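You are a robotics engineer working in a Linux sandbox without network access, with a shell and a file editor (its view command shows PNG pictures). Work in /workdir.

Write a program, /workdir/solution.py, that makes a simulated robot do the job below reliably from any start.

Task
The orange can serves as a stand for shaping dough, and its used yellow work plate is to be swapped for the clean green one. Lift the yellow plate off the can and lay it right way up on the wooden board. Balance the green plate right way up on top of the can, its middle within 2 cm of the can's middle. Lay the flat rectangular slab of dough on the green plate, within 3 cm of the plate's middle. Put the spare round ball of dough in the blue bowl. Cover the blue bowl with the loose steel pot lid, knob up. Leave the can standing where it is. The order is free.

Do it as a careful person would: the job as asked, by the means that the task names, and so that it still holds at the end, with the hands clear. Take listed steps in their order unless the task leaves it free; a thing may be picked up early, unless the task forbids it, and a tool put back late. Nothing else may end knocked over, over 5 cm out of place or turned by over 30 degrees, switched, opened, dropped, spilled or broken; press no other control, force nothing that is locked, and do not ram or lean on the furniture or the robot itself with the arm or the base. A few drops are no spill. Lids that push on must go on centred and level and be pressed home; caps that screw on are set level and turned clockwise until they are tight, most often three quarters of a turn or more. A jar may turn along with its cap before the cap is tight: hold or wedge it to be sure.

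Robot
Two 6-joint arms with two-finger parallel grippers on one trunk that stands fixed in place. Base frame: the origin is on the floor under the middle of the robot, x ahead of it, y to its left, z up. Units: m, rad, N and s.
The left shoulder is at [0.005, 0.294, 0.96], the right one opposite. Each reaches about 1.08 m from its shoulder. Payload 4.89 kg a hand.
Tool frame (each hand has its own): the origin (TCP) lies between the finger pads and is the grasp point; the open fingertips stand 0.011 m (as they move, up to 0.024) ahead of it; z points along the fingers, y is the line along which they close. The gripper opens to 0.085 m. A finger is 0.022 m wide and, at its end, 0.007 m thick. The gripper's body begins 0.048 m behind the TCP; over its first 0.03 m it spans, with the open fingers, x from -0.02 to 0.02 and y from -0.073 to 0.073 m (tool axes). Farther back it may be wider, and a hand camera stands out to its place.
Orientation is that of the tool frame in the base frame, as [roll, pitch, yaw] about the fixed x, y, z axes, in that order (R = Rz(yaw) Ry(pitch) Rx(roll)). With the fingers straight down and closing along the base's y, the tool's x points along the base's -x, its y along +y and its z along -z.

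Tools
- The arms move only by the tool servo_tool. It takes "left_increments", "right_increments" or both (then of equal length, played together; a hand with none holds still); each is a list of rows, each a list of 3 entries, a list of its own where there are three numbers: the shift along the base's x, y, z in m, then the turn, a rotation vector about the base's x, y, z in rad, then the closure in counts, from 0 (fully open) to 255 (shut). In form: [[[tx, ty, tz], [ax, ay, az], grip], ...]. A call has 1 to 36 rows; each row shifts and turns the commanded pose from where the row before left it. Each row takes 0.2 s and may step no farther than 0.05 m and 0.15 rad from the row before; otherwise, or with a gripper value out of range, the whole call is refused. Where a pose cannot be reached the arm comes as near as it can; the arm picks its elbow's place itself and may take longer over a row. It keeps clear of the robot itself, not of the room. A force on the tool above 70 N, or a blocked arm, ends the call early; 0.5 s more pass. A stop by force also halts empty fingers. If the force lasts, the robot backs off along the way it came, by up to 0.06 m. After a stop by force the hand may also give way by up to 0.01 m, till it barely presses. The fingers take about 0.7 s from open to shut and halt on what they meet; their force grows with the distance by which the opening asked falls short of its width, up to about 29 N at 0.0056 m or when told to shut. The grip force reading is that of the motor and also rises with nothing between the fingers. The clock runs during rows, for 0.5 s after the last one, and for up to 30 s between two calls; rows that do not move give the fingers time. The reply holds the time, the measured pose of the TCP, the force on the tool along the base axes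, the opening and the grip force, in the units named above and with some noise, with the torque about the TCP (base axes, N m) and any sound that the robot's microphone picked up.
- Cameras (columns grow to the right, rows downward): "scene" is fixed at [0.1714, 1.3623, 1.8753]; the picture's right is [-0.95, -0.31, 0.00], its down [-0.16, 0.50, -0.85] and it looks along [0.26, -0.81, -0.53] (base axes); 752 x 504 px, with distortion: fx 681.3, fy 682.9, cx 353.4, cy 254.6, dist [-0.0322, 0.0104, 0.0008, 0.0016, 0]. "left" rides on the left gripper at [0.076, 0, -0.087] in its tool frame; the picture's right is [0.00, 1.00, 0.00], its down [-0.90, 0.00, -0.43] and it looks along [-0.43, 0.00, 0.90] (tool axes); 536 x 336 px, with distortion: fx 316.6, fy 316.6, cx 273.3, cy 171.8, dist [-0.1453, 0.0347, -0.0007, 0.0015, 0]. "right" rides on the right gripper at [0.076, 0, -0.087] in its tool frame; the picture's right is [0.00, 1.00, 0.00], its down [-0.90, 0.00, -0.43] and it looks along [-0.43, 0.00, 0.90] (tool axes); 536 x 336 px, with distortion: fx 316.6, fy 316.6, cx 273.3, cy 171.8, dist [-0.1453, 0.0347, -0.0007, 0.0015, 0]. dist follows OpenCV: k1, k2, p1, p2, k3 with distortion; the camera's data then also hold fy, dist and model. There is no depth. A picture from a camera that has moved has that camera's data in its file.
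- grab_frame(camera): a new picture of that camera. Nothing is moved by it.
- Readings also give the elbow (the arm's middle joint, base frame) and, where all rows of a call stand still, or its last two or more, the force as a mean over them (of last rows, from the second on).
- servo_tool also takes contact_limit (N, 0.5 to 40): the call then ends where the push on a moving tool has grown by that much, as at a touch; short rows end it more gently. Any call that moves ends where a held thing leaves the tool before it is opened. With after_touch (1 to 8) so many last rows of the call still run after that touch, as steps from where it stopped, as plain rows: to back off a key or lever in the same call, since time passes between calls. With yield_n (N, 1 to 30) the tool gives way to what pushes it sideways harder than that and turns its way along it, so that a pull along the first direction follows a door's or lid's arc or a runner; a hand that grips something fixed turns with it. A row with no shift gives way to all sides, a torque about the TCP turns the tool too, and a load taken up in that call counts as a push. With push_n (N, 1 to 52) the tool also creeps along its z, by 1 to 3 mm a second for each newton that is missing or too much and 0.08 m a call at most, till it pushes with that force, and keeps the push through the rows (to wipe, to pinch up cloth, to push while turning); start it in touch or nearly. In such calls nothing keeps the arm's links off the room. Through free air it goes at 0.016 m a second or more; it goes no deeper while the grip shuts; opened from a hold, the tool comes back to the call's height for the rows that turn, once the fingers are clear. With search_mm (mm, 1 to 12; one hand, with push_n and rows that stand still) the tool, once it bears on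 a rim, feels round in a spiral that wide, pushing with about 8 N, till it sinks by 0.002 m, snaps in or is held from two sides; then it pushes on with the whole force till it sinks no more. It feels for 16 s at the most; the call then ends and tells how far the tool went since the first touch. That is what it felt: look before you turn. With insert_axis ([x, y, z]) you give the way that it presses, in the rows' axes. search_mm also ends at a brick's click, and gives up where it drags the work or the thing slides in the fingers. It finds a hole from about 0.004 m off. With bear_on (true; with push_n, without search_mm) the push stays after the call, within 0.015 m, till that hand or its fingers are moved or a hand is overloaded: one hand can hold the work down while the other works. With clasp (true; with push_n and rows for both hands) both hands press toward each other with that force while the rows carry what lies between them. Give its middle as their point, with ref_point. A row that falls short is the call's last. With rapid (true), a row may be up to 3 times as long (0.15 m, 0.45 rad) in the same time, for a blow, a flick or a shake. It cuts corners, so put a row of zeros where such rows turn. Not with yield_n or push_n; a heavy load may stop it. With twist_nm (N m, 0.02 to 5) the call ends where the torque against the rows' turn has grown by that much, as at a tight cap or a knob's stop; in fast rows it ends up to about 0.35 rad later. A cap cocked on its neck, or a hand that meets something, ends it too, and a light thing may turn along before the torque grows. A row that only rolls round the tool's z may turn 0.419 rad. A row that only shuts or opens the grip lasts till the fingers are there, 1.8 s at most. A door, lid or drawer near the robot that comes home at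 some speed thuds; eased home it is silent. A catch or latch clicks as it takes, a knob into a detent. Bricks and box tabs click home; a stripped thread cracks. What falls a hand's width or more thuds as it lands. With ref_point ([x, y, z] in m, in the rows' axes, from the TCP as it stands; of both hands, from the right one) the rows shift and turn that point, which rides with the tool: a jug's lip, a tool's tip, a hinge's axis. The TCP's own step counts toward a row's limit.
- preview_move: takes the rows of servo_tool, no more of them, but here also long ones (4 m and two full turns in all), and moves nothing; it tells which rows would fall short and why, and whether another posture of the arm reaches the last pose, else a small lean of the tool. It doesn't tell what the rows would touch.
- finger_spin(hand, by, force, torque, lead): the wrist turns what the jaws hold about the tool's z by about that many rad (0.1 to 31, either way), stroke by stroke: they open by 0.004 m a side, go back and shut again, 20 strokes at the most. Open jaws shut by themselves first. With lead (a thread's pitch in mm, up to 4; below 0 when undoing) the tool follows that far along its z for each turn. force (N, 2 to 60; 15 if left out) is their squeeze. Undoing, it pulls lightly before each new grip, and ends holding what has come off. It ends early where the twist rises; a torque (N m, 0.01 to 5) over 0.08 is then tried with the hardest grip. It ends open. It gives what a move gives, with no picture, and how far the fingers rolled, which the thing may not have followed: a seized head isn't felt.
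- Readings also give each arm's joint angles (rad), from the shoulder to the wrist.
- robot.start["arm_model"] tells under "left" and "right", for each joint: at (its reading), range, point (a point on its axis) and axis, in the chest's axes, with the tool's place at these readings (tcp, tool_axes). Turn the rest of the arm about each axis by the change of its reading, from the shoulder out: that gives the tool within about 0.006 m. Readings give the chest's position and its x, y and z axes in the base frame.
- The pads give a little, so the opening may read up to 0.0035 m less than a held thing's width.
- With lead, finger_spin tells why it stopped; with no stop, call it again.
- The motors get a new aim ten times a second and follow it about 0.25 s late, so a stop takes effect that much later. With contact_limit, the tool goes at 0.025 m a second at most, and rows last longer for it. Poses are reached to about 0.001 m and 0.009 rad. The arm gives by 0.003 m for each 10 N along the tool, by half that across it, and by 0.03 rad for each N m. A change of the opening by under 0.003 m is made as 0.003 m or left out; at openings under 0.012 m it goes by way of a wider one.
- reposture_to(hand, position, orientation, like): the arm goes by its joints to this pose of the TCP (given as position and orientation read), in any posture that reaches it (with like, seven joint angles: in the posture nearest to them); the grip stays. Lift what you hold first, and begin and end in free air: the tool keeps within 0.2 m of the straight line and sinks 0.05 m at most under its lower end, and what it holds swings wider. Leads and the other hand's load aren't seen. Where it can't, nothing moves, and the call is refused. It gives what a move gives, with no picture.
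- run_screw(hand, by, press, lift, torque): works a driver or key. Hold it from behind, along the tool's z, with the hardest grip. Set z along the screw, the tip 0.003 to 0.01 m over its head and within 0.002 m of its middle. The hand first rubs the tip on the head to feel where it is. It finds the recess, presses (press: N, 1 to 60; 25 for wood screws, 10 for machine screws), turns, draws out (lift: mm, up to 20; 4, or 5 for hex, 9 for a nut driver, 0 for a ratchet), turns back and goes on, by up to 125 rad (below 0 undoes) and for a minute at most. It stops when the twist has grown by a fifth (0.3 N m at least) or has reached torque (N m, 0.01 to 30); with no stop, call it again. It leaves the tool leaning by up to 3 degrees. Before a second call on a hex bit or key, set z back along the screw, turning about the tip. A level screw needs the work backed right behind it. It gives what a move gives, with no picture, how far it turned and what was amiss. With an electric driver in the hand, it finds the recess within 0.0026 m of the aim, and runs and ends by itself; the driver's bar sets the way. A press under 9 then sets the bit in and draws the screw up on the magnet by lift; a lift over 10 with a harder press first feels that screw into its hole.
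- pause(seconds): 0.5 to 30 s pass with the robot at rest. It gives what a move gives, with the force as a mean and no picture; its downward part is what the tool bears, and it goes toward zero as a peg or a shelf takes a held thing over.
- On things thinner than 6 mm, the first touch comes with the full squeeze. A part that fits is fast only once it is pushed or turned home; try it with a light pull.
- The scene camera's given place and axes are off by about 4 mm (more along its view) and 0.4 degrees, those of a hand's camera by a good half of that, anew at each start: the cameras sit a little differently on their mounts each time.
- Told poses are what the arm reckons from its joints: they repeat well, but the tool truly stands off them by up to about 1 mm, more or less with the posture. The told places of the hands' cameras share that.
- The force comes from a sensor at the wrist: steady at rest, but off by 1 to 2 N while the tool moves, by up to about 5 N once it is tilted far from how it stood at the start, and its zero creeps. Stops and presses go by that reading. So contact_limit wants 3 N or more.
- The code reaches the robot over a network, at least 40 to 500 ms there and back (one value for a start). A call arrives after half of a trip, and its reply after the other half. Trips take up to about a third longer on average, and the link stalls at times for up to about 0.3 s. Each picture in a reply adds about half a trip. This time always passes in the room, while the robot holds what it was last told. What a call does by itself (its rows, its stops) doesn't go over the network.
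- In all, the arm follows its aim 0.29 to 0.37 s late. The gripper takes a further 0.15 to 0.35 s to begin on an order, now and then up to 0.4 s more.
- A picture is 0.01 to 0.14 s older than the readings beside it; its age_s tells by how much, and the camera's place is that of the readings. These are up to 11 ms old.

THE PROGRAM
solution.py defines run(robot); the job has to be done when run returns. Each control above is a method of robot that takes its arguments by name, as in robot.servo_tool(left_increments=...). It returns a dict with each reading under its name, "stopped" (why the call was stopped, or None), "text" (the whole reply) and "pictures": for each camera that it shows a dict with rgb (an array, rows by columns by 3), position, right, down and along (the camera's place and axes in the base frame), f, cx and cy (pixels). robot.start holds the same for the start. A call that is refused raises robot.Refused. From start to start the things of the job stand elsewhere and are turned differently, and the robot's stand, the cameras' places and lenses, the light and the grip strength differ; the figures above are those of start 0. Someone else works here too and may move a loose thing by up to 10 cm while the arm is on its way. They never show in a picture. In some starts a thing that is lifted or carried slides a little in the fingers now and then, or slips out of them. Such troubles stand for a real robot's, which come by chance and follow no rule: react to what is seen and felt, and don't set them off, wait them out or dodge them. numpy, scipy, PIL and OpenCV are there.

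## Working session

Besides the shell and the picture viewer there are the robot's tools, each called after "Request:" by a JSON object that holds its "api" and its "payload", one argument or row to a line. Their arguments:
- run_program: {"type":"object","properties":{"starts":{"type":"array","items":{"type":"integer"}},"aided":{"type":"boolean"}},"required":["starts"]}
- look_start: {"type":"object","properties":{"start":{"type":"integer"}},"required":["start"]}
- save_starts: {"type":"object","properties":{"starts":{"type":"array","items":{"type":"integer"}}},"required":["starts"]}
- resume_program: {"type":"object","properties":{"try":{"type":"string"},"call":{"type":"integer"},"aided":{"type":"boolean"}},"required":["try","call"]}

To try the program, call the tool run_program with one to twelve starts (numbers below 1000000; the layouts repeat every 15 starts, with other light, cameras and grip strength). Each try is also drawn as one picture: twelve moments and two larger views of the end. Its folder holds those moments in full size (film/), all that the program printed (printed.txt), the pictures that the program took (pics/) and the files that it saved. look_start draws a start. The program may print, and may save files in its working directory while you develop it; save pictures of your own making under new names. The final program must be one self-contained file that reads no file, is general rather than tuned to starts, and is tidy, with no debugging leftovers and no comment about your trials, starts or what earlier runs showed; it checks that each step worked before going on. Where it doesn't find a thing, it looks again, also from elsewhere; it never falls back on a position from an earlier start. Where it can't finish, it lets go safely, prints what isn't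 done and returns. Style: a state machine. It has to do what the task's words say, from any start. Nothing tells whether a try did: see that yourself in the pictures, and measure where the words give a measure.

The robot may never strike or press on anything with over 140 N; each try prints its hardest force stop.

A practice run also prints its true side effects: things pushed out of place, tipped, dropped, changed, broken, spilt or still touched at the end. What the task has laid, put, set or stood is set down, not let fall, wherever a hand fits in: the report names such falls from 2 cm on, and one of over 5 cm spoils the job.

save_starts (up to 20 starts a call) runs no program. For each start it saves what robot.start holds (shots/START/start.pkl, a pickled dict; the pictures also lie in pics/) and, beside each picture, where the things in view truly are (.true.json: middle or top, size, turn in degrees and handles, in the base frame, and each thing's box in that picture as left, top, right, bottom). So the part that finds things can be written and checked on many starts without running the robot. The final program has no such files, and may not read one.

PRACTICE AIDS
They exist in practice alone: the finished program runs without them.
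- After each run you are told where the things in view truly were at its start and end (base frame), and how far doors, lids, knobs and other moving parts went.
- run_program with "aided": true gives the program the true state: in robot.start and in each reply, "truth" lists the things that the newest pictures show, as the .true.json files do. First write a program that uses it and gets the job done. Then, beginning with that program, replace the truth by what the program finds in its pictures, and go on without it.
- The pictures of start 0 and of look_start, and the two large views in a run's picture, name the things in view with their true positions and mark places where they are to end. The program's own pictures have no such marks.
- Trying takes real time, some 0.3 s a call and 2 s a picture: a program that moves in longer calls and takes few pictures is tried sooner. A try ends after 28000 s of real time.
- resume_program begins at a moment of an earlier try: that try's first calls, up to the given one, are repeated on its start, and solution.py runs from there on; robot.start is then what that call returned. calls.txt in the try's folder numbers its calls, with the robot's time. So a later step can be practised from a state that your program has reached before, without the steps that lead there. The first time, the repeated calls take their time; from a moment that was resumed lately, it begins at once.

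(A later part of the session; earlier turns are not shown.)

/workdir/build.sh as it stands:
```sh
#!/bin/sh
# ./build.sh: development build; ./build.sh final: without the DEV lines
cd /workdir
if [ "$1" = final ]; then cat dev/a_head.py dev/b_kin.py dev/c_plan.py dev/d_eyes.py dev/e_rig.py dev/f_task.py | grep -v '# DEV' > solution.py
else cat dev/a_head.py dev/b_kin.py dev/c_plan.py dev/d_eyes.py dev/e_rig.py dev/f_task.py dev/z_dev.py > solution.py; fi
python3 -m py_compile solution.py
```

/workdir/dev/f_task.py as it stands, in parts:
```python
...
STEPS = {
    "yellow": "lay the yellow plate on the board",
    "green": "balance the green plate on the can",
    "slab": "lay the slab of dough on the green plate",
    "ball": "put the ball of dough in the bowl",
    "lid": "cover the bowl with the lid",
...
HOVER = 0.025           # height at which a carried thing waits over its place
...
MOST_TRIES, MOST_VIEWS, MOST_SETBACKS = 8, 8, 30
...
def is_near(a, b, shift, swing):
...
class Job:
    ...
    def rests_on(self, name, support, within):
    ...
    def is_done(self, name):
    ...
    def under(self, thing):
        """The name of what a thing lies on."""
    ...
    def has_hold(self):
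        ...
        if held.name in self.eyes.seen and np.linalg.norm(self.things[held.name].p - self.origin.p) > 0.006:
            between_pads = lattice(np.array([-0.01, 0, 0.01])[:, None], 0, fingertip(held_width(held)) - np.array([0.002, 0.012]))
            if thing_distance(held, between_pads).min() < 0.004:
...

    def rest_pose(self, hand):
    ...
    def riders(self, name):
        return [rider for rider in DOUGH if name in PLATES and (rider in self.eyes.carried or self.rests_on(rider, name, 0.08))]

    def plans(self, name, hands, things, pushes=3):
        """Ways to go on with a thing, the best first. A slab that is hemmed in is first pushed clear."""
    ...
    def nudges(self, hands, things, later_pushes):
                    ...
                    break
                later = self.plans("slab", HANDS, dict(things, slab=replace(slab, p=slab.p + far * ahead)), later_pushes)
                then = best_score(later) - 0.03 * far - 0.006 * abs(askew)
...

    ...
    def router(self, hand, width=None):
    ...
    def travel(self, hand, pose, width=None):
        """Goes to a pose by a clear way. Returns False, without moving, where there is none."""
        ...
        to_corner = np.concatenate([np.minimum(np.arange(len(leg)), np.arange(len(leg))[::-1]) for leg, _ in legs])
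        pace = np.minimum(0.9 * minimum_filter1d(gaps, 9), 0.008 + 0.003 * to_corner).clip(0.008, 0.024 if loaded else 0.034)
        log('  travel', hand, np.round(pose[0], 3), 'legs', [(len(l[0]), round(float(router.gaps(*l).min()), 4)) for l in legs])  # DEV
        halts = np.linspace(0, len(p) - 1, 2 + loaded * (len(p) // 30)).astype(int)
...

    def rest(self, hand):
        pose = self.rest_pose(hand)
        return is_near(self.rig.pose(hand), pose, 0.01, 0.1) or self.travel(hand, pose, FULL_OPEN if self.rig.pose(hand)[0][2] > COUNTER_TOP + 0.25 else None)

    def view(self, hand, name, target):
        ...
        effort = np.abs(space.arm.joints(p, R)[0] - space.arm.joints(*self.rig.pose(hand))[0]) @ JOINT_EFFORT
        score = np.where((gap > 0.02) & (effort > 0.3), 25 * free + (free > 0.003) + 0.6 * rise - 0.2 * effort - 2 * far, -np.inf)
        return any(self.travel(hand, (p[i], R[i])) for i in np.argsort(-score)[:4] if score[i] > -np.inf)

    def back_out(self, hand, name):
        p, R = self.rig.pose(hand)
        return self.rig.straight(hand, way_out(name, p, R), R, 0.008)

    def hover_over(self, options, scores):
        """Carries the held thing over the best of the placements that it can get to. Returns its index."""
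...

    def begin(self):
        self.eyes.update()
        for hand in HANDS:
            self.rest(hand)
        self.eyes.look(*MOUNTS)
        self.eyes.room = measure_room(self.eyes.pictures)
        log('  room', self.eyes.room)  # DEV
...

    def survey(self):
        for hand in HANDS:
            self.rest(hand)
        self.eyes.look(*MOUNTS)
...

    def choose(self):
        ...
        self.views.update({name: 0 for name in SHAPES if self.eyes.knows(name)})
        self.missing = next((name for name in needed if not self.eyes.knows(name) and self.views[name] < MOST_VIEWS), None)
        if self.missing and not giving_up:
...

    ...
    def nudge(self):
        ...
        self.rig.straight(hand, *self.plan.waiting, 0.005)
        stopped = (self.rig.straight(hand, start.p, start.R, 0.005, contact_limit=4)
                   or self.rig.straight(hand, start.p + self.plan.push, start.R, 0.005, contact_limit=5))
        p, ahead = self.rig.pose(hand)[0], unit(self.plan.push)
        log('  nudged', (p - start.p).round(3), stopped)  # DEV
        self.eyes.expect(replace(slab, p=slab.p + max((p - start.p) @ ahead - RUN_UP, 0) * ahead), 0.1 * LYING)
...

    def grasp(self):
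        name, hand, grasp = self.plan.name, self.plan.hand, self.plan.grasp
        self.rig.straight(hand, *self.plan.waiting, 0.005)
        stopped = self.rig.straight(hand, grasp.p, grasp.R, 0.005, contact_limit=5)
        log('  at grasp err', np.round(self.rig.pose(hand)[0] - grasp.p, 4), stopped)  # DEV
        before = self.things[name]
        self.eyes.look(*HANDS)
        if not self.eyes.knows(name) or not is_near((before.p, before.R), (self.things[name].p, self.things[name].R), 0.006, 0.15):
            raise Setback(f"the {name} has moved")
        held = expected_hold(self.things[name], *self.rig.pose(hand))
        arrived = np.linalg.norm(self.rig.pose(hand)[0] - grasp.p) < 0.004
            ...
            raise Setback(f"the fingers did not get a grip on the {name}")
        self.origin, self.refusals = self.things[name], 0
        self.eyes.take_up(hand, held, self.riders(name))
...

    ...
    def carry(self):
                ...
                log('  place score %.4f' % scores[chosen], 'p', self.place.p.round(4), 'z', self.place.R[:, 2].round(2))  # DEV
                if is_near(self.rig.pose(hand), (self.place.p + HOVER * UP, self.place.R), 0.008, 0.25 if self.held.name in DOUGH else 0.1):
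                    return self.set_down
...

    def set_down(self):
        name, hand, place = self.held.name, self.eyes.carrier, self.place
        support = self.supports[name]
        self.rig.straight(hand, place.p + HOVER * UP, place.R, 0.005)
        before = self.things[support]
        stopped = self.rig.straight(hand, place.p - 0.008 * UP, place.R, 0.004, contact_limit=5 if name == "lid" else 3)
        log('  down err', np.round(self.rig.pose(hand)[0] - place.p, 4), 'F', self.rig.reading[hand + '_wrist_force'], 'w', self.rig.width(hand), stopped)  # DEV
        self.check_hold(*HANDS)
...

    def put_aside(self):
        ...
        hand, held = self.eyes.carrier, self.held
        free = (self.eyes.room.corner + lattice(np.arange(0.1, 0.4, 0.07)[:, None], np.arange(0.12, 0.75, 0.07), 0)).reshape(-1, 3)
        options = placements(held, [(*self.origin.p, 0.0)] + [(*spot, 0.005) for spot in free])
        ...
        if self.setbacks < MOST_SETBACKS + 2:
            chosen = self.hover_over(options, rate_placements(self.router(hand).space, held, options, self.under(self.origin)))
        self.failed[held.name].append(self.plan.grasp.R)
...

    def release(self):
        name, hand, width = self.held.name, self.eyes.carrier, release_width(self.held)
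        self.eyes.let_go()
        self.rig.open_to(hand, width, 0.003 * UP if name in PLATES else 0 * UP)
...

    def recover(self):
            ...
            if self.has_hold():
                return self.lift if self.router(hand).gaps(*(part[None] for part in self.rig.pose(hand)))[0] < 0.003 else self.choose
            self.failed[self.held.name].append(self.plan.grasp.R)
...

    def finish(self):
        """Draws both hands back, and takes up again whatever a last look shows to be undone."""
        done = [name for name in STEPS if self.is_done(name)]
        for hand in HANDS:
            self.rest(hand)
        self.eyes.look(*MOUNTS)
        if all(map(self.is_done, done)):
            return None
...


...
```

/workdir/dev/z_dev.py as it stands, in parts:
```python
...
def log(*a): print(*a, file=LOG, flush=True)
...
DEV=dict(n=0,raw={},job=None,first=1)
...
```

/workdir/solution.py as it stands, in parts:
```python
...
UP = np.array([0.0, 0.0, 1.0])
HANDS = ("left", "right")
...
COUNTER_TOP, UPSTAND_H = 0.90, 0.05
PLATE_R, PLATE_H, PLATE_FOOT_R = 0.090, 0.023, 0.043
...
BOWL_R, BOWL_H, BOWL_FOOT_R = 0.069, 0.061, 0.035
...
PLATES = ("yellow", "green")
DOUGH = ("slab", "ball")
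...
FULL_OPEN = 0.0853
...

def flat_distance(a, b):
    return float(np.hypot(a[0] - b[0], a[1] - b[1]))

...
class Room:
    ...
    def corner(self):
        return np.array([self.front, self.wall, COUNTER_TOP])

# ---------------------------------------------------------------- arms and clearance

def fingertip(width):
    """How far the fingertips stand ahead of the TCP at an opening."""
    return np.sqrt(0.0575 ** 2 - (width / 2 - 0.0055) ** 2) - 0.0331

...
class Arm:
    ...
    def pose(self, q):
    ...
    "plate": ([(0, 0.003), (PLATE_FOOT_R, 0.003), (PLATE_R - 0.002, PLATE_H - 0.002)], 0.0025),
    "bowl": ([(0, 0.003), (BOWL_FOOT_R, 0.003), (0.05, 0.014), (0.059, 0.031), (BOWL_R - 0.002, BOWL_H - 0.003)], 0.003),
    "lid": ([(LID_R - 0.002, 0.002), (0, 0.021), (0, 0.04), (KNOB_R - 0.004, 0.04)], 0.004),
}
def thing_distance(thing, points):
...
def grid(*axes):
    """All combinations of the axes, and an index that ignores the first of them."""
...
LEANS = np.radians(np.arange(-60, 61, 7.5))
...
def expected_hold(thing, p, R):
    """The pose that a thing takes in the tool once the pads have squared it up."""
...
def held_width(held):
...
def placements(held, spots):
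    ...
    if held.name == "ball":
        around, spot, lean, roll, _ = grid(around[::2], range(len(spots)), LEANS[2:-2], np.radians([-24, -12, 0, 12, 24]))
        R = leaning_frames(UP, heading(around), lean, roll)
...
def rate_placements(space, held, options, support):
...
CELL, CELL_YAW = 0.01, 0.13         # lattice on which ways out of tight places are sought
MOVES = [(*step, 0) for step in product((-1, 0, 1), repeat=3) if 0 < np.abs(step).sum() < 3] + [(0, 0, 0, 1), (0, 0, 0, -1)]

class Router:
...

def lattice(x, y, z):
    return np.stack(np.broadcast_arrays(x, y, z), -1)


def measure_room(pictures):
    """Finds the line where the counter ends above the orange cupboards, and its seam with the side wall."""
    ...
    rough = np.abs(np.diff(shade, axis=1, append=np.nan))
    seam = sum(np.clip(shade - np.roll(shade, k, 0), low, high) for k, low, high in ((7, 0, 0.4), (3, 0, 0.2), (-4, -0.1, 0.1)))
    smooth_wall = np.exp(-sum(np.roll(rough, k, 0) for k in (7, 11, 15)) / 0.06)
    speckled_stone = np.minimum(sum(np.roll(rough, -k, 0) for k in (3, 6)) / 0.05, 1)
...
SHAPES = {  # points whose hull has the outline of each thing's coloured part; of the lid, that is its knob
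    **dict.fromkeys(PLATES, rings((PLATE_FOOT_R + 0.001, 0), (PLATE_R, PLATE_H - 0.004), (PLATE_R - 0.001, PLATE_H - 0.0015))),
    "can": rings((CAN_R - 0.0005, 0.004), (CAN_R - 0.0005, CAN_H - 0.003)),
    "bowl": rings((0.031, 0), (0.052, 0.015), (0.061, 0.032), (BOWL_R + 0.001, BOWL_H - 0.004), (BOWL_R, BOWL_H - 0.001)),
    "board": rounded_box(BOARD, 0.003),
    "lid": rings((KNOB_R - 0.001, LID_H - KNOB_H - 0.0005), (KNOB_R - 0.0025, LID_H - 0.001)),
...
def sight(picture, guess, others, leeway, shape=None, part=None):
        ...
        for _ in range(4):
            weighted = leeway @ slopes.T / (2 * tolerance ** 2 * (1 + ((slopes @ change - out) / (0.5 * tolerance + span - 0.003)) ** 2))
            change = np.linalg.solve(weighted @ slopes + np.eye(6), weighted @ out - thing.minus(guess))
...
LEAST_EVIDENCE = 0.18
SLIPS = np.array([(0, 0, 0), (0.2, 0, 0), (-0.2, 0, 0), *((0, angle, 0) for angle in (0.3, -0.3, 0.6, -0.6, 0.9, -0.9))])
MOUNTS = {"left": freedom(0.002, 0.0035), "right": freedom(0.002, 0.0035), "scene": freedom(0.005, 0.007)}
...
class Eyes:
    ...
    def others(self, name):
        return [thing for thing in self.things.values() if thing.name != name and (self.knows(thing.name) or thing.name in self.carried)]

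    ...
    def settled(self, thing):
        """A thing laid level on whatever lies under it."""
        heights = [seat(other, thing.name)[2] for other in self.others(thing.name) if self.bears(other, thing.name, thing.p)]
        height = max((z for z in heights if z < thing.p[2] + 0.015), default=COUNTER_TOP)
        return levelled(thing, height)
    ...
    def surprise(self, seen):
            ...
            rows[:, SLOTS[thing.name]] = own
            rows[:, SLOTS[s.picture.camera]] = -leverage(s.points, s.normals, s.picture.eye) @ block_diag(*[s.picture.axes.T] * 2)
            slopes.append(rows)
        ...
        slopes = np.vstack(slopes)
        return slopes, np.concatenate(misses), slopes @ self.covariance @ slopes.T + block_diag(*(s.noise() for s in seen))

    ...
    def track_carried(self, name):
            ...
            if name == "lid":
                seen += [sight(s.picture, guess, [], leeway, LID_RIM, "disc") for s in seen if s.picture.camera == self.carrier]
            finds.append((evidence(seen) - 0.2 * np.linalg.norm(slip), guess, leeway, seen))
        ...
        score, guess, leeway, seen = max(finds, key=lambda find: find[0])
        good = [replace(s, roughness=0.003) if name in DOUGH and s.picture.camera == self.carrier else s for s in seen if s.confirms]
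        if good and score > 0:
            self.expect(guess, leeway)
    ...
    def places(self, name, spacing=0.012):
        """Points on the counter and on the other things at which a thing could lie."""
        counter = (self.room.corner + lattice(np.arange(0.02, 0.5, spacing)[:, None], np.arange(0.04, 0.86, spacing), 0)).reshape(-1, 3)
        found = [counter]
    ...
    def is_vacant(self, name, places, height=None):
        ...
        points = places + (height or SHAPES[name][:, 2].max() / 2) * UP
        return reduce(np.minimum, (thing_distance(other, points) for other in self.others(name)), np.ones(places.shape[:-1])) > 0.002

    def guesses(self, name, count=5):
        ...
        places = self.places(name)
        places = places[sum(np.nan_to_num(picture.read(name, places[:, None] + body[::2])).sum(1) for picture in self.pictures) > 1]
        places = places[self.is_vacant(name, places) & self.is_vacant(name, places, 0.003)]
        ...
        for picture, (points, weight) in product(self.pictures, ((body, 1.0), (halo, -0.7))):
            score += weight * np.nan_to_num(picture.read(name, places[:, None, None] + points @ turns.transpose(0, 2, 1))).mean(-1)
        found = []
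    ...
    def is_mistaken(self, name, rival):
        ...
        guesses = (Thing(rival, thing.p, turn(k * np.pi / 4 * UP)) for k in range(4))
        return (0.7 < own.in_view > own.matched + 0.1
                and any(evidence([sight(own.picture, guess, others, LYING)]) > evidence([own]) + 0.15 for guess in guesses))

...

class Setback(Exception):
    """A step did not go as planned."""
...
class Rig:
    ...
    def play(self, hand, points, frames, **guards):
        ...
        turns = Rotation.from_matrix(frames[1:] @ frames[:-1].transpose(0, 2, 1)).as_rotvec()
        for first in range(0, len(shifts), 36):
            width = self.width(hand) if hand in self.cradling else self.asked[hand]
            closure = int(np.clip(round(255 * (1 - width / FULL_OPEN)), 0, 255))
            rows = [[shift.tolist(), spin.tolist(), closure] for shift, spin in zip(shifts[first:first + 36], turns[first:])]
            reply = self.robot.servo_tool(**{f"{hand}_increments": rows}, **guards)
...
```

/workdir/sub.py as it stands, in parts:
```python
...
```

```bash
cd /workdir && cat > wrap.py <<'E'
from sub import *
sub(B,'''    "bowl": ([(0, 0.003), (BOWL_FOOT_R, 0.003), (0.05, 0.014), (0.059, 0.031), (BOWL_R - 0.002, BOWL_H - 0.003)], 0.003),''',
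'''    "bowl": ([(0, 0.003), (BOWL_FOOT_R, 0.003), (0.05, 0.014), (0.059, 0.031),
              (BOWL_R - 0.002, BOWL_H - 0.003)], 0.003),''')
sub(C,'''        around, spot, lean, roll, _ = grid(around[::2], range(len(spots)), LEANS[2:-2], np.radians([-24, -12, 0, 12, 24]))''',
'''        rolls = np.radians([-24, -12, 0, 12, 24])
        around, spot, lean, roll, _ = grid(around[::2], range(len(spots)), LEANS[2:-2], rolls)''')
sub(C,'''MOVES = [(*step, 0) for step in product((-1, 0, 1), repeat=3) if 0 < np.abs(step).sum() < 3] + [(0, 0, 0, 1), (0, 0, 0, -1)]''',
'''MOVES = ([(*step, 0) for step in product((-1, 0, 1), repeat=3) if 0 < np.abs(step).sum() < 3]
         + [(0, 0, 0, 1), (0, 0, 0, -1)])''')
sub(D,'''    seam = sum(np.clip(shade - np.roll(shade, k, 0), low, high) for k, low, high in ((7, 0, 0.4), (3, 0, 0.2), (-4, -0.1, 0.1)))''',
'''    seam = sum(np.clip(shade - np.roll(shade, k, 0), low, high)
               for k, low, high in ((7, 0, 0.4), (3, 0, 0.2), (-4, -0.1, 0.1)))''')
sub(D,'''    **dict.fromkeys(PLATES, rings((PLATE_FOOT_R + 0.001, 0), (PLATE_R, PLATE_H - 0.004), (PLATE_R - 0.001, PLATE_H - 0.0015))),''',
'''    **dict.fromkeys(PLATES, rings((PLATE_FOOT_R + 0.001, 0), (PLATE_R, PLATE_H - 0.004),
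                                  (PLATE_R - 0.001, PLATE_H - 0.0015))),''')
sub(D,'''    "bowl": rings((0.031, 0), (0.052, 0.015), (0.061, 0.032), (BOWL_R + 0.001, BOWL_H - 0.004), (BOWL_R, BOWL_H - 0.001)),''',
'''    "bowl": rings((0.031, 0), (0.052, 0.015), (0.061, 0.032), (BOWL_R + 0.001, BOWL_H - 0.004),
                  (BOWL_R, BOWL_H - 0.001)),''')
sub(D,'''            weighted = leeway @ slopes.T / (2 * tolerance ** 2 * (1 + ((slopes @ change - out) / (0.5 * tolerance + span - 0.003)) ** 2))''',
'''            misfit = (slopes @ change - out) / (0.5 * tolerance + span - 0.003)
            weighted = leeway @ slopes.T / (2 * tolerance ** 2 * (1 + misfit ** 2))''')
sub(D,'''SLIPS = np.array([(0, 0, 0), (0.2, 0, 0), (-0.2, 0, 0), *((0, angle, 0) for angle in (0.3, -0.3, 0.6, -0.6, 0.9, -0.9))])''',
'''SLIPS = np.array([(0, 0, 0), (0.2, 0, 0), (-0.2, 0, 0),    # turns that a thing may have made between the pads
                  *((0, angle, 0) for angle in (0.3, -0.3, 0.6, -0.6, 0.9, -0.9))])''')
sub(D,'''        return [thing for thing in self.things.values() if thing.name != name and (self.knows(thing.name) or thing.name in self.carried)]''',
'''        return [thing for other, thing in self.things.items()
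                if other != name and (self.knows(other) or other in self.carried)]''')
sub(D,'''        heights = [seat(other, thing.name)[2] for other in self.others(thing.name) if self.bears(other, thing.name, thing.p)]''',
'''        heights = [seat(other, thing.name)[2] for other in self.others(thing.name)
                   if self.bears(other, thing.name, thing.p)]''')
sub(D,'''            rows[:, SLOTS[s.picture.camera]] = -leverage(s.points, s.normals, s.picture.eye) @ block_diag(*[s.picture.axes.T] * 2)''',
'''            to_camera = block_diag(s.picture.axes.T, s.picture.axes.T)
            rows[:, SLOTS[s.picture.camera]] = -leverage(s.points, s.normals, s.picture.eye) @ to_camera''')
sub(D,'''        return slopes, np.concatenate(misses), slopes @ self.covariance @ slopes.T + block_diag(*(s.noise() for s in seen))''',
'''        spread = slopes @ self.covariance @ slopes.T + block_diag(*(s.noise() for s in seen))
        return slopes, np.concatenate(misses), spread''')
sub(D,'''                seen += [sight(s.picture, guess, [], leeway, LID_RIM, "disc") for s in seen if s.picture.camera == self.carrier]''',
'''                seen += [sight(picture, guess, [], leeway, LID_RIM, "disc")
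                         for picture in self.pictures if picture.camera == self.carrier]''')
sub(D,'''        good = [replace(s, roughness=0.003) if name in DOUGH and s.picture.camera == self.carrier else s for s in seen if s.confirms]''',
'''        good = [replace(s, roughness=0.003) if name in DOUGH and s.picture.camera == self.carrier else s
                for s in seen if s.confirms]''')
sub(D,'''        counter = (self.room.corner + lattice(np.arange(0.02, 0.5, spacing)[:, None], np.arange(0.04, 0.86, spacing), 0)).reshape(-1, 3)''',
'''        counter = self.room.spots(np.arange(0.02, 0.5, spacing), np.arange(0.04, 0.86, spacing))''')
sub(D,'''        return reduce(np.minimum, (thing_distance(other, points) for other in self.others(name)), np.ones(places.shape[:-1])) > 0.002''',
'''        distances = (thing_distance(other, points) for other in self.others(name))
        return reduce(np.minimum, distances, np.ones(places.shape[:-1])) > 0.002''')
sub(D,'''        places = places[sum(np.nan_to_num(picture.read(name, places[:, None] + body[::2])).sum(1) for picture in self.pictures) > 1]''',
'''        samples = places[:, None] + body[::2]
        places = places[sum(np.nan_to_num(picture.read(name, samples)).sum(1) for picture in self.pictures) > 1]''')
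sub(D,'''            score += weight * np.nan_to_num(picture.read(name, places[:, None, None] + points @ turns.transpose(0, 2, 1))).mean(-1)''',
'''            samples = places[:, None, None] + points @ turns.transpose(0, 2, 1)
            score += weight * np.nan_to_num(picture.read(name, samples)).mean(-1)''')
sub(D,'''        return (0.7 < own.in_view > own.matched + 0.1
                and any(evidence([sight(own.picture, guess, others, LYING)]) > evidence([own]) + 0.15 for guess in guesses))''',
'''        fits = (evidence([sight(own.picture, guess, others, LYING)]) for guess in guesses)
        return own.in_view > max(0.7, own.matched + 0.1) and any(fit > evidence([own]) + 0.15 for fit in fits)''')
sub(D,'''def lattice(x, y, z):
    return np.stack(np.broadcast_arrays(x, y, z), -1)


''','')
sub(A,'''def flat_distance(a, b):''','''def lattice(x, y, z):
    return np.stack(np.broadcast_arrays(x, y, z), -1)


def flat_distance(a, b):''')
sub(A,'''        return np.array([self.front, self.wall, COUNTER_TOP])
''','''        return np.array([self.front, self.wall, COUNTER_TOP])

    def spots(self, back, aside):
        """Points on the counter at all these distances from its front edge and from the side wall."""
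        return (self.corner + lattice(back[:, None], aside, 0)).reshape(-1, 3)

''')
sub(E,'''            rows = [[shift.tolist(), spin.tolist(), closure] for shift, spin in zip(shifts[first:first + 36], turns[first:])]''',
'''            steps = zip(shifts[first:first + MOST_ROWS], turns[first:])
            rows = [[shift.tolist(), spin.tolist(), closure] for shift, spin in steps]''')
sub(E,'for first in range(0, len(shifts), 36):','for first in range(0, len(shifts), MOST_ROWS):')
sub(E,'''class Setback(Exception):''','''MOST_ROWS = 36


class Setback(Exception):''')
sub(F,'''            between_pads = lattice(np.array([-0.01, 0, 0.01])[:, None], 0, fingertip(held_width(held)) - np.array([0.002, 0.012]))''',
'''            depths = fingertip(held_width(held)) - np.array([0.002, 0.012])
            between_pads = lattice(np.array([-0.01, 0, 0.01])[:, None], 0, depths)''')
sub(F,'''        return [rider for rider in DOUGH if name in PLATES and (rider in self.eyes.carried or self.rests_on(rider, name, 0.08))]''',
'''        """The pieces of dough that lie on a plate."""
        return [rider for rider in DOUGH
                if name in PLATES and (rider in self.eyes.carried or self.rests_on(rider, name, 0.08))]''')
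sub(F,'''                later = self.plans("slab", HANDS, dict(things, slab=replace(slab, p=slab.p + far * ahead)), later_pushes)''',
'''                pushed = replace(slab, p=slab.p + far * ahead)
                later = self.plans("slab", HANDS, dict(things, slab=pushed), later_pushes)''')
sub(F,'''        pace = np.minimum(0.9 * minimum_filter1d(gaps, 9), 0.008 + 0.003 * to_corner).clip(0.008, 0.024 if loaded else 0.034)''',
'''        pace = np.minimum(0.9 * minimum_filter1d(gaps, 9), 0.008 + 0.003 * to_corner)
        pace = pace.clip(0.008, 0.024 if loaded else 0.034)''')
sub(F,'''        pose = self.rest_pose(hand)
        return is_near(self.rig.pose(hand), pose, 0.01, 0.1) or self.travel(hand, pose, FULL_OPEN if self.rig.pose(hand)[0][2] > COUNTER_TOP + 0.25 else None)''',
'''        now, pose = self.rig.pose(hand), self.rest_pose(hand)
        if not is_near(now, pose, 0.01, 0.1):
            self.travel(hand, pose, FULL_OPEN if now[0][2] > COUNTER_TOP + 0.25 else None)''')
sub(F,'''        score = np.where((gap > 0.02) & (effort > 0.3), 25 * free + (free > 0.003) + 0.6 * rise - 0.2 * effort - 2 * far, -np.inf)''',
'''        score = 25 * free + (free > 0.003) + 0.6 * rise - 0.2 * effort - 2 * far
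        score = np.where((gap > 0.02) & (effort > 0.3), score, -np.inf)''')
sub(F,'''        self.missing = next((name for name in needed if not self.eyes.knows(name) and self.views[name] < MOST_VIEWS), None)''',
'''        missing = (name for name in needed if not self.eyes.knows(name) and self.views[name] < MOST_VIEWS)
        self.missing = next(missing, None)''')
sub(F,'''        if not self.eyes.knows(name) or not is_near((before.p, before.R), (self.things[name].p, self.things[name].R), 0.006, 0.15):
            raise Setback(f"the {name} has moved")
        held = expected_hold(self.things[name], *self.rig.pose(hand))''',
'''        thing = self.things.get(name)
        if not self.eyes.knows(name) or not is_near((before.p, before.R), (thing.p, thing.R), 0.006, 0.15):
            raise Setback(f"the {name} has moved")
        held = expected_hold(thing, *self.rig.pose(hand))''')
sub(F,'self.origin, self.refusals = self.things[name], 0','self.origin, self.refusals = thing, 0')
sub(F,'''                if is_near(self.rig.pose(hand), (self.place.p + HOVER * UP, self.place.R), 0.008, 0.25 if self.held.name in DOUGH else 0.1):''',
'''                swing = 0.25 if self.held.name in DOUGH else 0.1
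                if is_near(self.rig.pose(hand), (self.place.p + HOVER * UP, self.place.R), 0.008, swing):''')
sub(F,'''        free = (self.eyes.room.corner + lattice(np.arange(0.1, 0.4, 0.07)[:, None], np.arange(0.12, 0.75, 0.07), 0)).reshape(-1, 3)''',
'''        free = self.eyes.room.spots(np.arange(0.1, 0.4, 0.07), np.arange(0.12, 0.75, 0.07))''')
sub(F,'''            chosen = self.hover_over(options, rate_placements(self.router(hand).space, held, options, self.under(self.origin)))''',
'''            scores = rate_placements(self.router(hand).space, held, options, self.under(self.origin))
            chosen = self.hover_over(options, scores)''')
sub(F,'''                return self.lift if self.router(hand).gaps(*(part[None] for part in self.rig.pose(hand)))[0] < 0.003 else self.choose''',
'''                p, R = self.rig.pose(hand)
                return self.lift if self.router(hand).gaps(p[None], R[None])[0] < 0.003 else self.choose''')
sub(F,'''        stopped = (self.rig.straight(hand, start.p, start.R, 0.005, contact_limit=4)
                   or self.rig.straight(hand, start.p + self.plan.push, start.R, 0.005, contact_limit=5))''',
'''        touched = self.rig.straight(hand, start.p, start.R, 0.005, contact_limit=4)
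        if not touched:
            self.rig.straight(hand, start.p + self.plan.push, start.R, 0.005, contact_limit=5)''')
sub(F,"log('  nudged', (p - start.p).round(3), stopped)","log('  nudged', (p - start.p).round(3), touched)")
sub(F,'''        stopped = self.rig.straight(hand, grasp.p, grasp.R, 0.005, contact_limit=5)
        log('  at grasp err', np.round(self.rig.pose(hand)[0] - grasp.p, 4), stopped)''','''        self.rig.straight(hand, grasp.p, grasp.R, 0.005, contact_limit=5)
        log('  at grasp err', np.round(self.rig.pose(hand)[0] - grasp.p, 4))''')
sub(F,'''        stopped = self.rig.straight(hand, place.p - 0.008 * UP,''','''        self.rig.straight(hand, place.p - 0.008 * UP,''')
sub(F,"'w', self.rig.width(hand), stopped)  # DEV","'w', self.rig.width(hand))  # DEV")
sub(F,'''    def grasp(self):
''','''    def grasp(self):
        """Moves in by feel, makes sure that the thing is still there, and closes the fingers."""
''')
sub(F,'''    def set_down(self):
''','''    def set_down(self):
        """Lowers the thing till it touches, and makes sure that it has come to its place."""
''')
sub(F,'''    def release(self):
''','''    def release(self):
        """Opens the fingers a little, draws back and looks at how the thing lies."""
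''')
sub(F,'''    def begin(self):
''','''    def begin(self):
        """Takes the hands to where their cameras overlook the counter, and measures the room."""
''')
sub(F,'''    def survey(self):
''','''    def survey(self):
        """Draws both hands back and looks with all cameras."""
''')
sub(F,'''        done = [name for name in STEPS if self.is_done(name)]
        for hand in HANDS:
            self.rest(hand)
        self.eyes.look(*MOUNTS)
''','''        done = [name for name in STEPS if self.is_done(name)]
        self.survey()
''')
sub(F,'''        self.eyes.update()
        for hand in HANDS:
            self.rest(hand)
        self.eyes.look(*MOUNTS)
''','''        self.eyes.update()
        self.survey()
''')
E
python3 wrap.py && grep -n "self.rest(" dev/f_task.py && ./build.sh final && awk 'length>120' solution.py | wc -l && grep -n -B3 -A1 '^# ------' solution.py | head -70; grep -n 'log(\|dev_\|DEV\|pickle\|open(' solution.py
```

```text
362:            self.rest(hand)
412:                self.rest(other_hand(hand))
421:        self.rest(other_hand(hand))
0
116-        return (self.corner + lattice(back[:, None], aside, 0)).reshape(-1, 3)
117-
118-
119:# ---------------------------------------------------------------- arms and clearance
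120-
--
372-        gap[live] = np.minimum.reduce([gap[live]] + [g.min(-1) for g in gaps])
373-        return gap
374-
375:# ---------------------------------------------------------------- grasps, placements, routes
376-
--
743-        return legs
744-
745-
746:# ---------------------------------------------------------------- pictures
747-
--
872-    return Room(float(front), float(y[np.argmax(np.nan_to_num(seam * smooth_wall * speckled_stone).mean(1))]))
873-
874-
875:# ---------------------------------------------------------------- outlines
876-
--
1036-    return sum(s.matched - 1.2 * (s.in_view - s.matched) for s in sightings)
1037-
1038-
1039:# ---------------------------------------------------------------- keeping track
1040-
--
1373-            self.doubted.discard(name)
1374-        self.doubted.update(carried)
1375-
1376:# ---------------------------------------------------------------- the robot
1377-
--
1465-
1466-
1467-
1468:# ---------------------------------------------------------------- the job
1469-
775:    sample = np.log(rgb[::4, ::4].reshape(-1, 3))
776:    sample, grey = sample[(sample.min(1) > np.log(55)) & (sample.max(1) < np.log(245))], np.full(3, np.log(140))
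796:    shade = -np.log(total / 3)
```

```bash
cd /workdir && python3 - <<'E'
for f in 'a_head b_kin c_plan d_eyes e_rig f_task'.split():
    p=f'dev/{f}.py'; s=open(p).read().strip('\n')+'\n'
    if f!='a_head': s='\n\n'+s
    open(p,'w').write(s)
E
./build.sh final && wc -l solution.py && cp solution.py sol_final_036.py && rm -rf dev_bak5 && cp -r dev dev_bak5 && python3 -c "import solution"
```

```text
2043 solution.py
```

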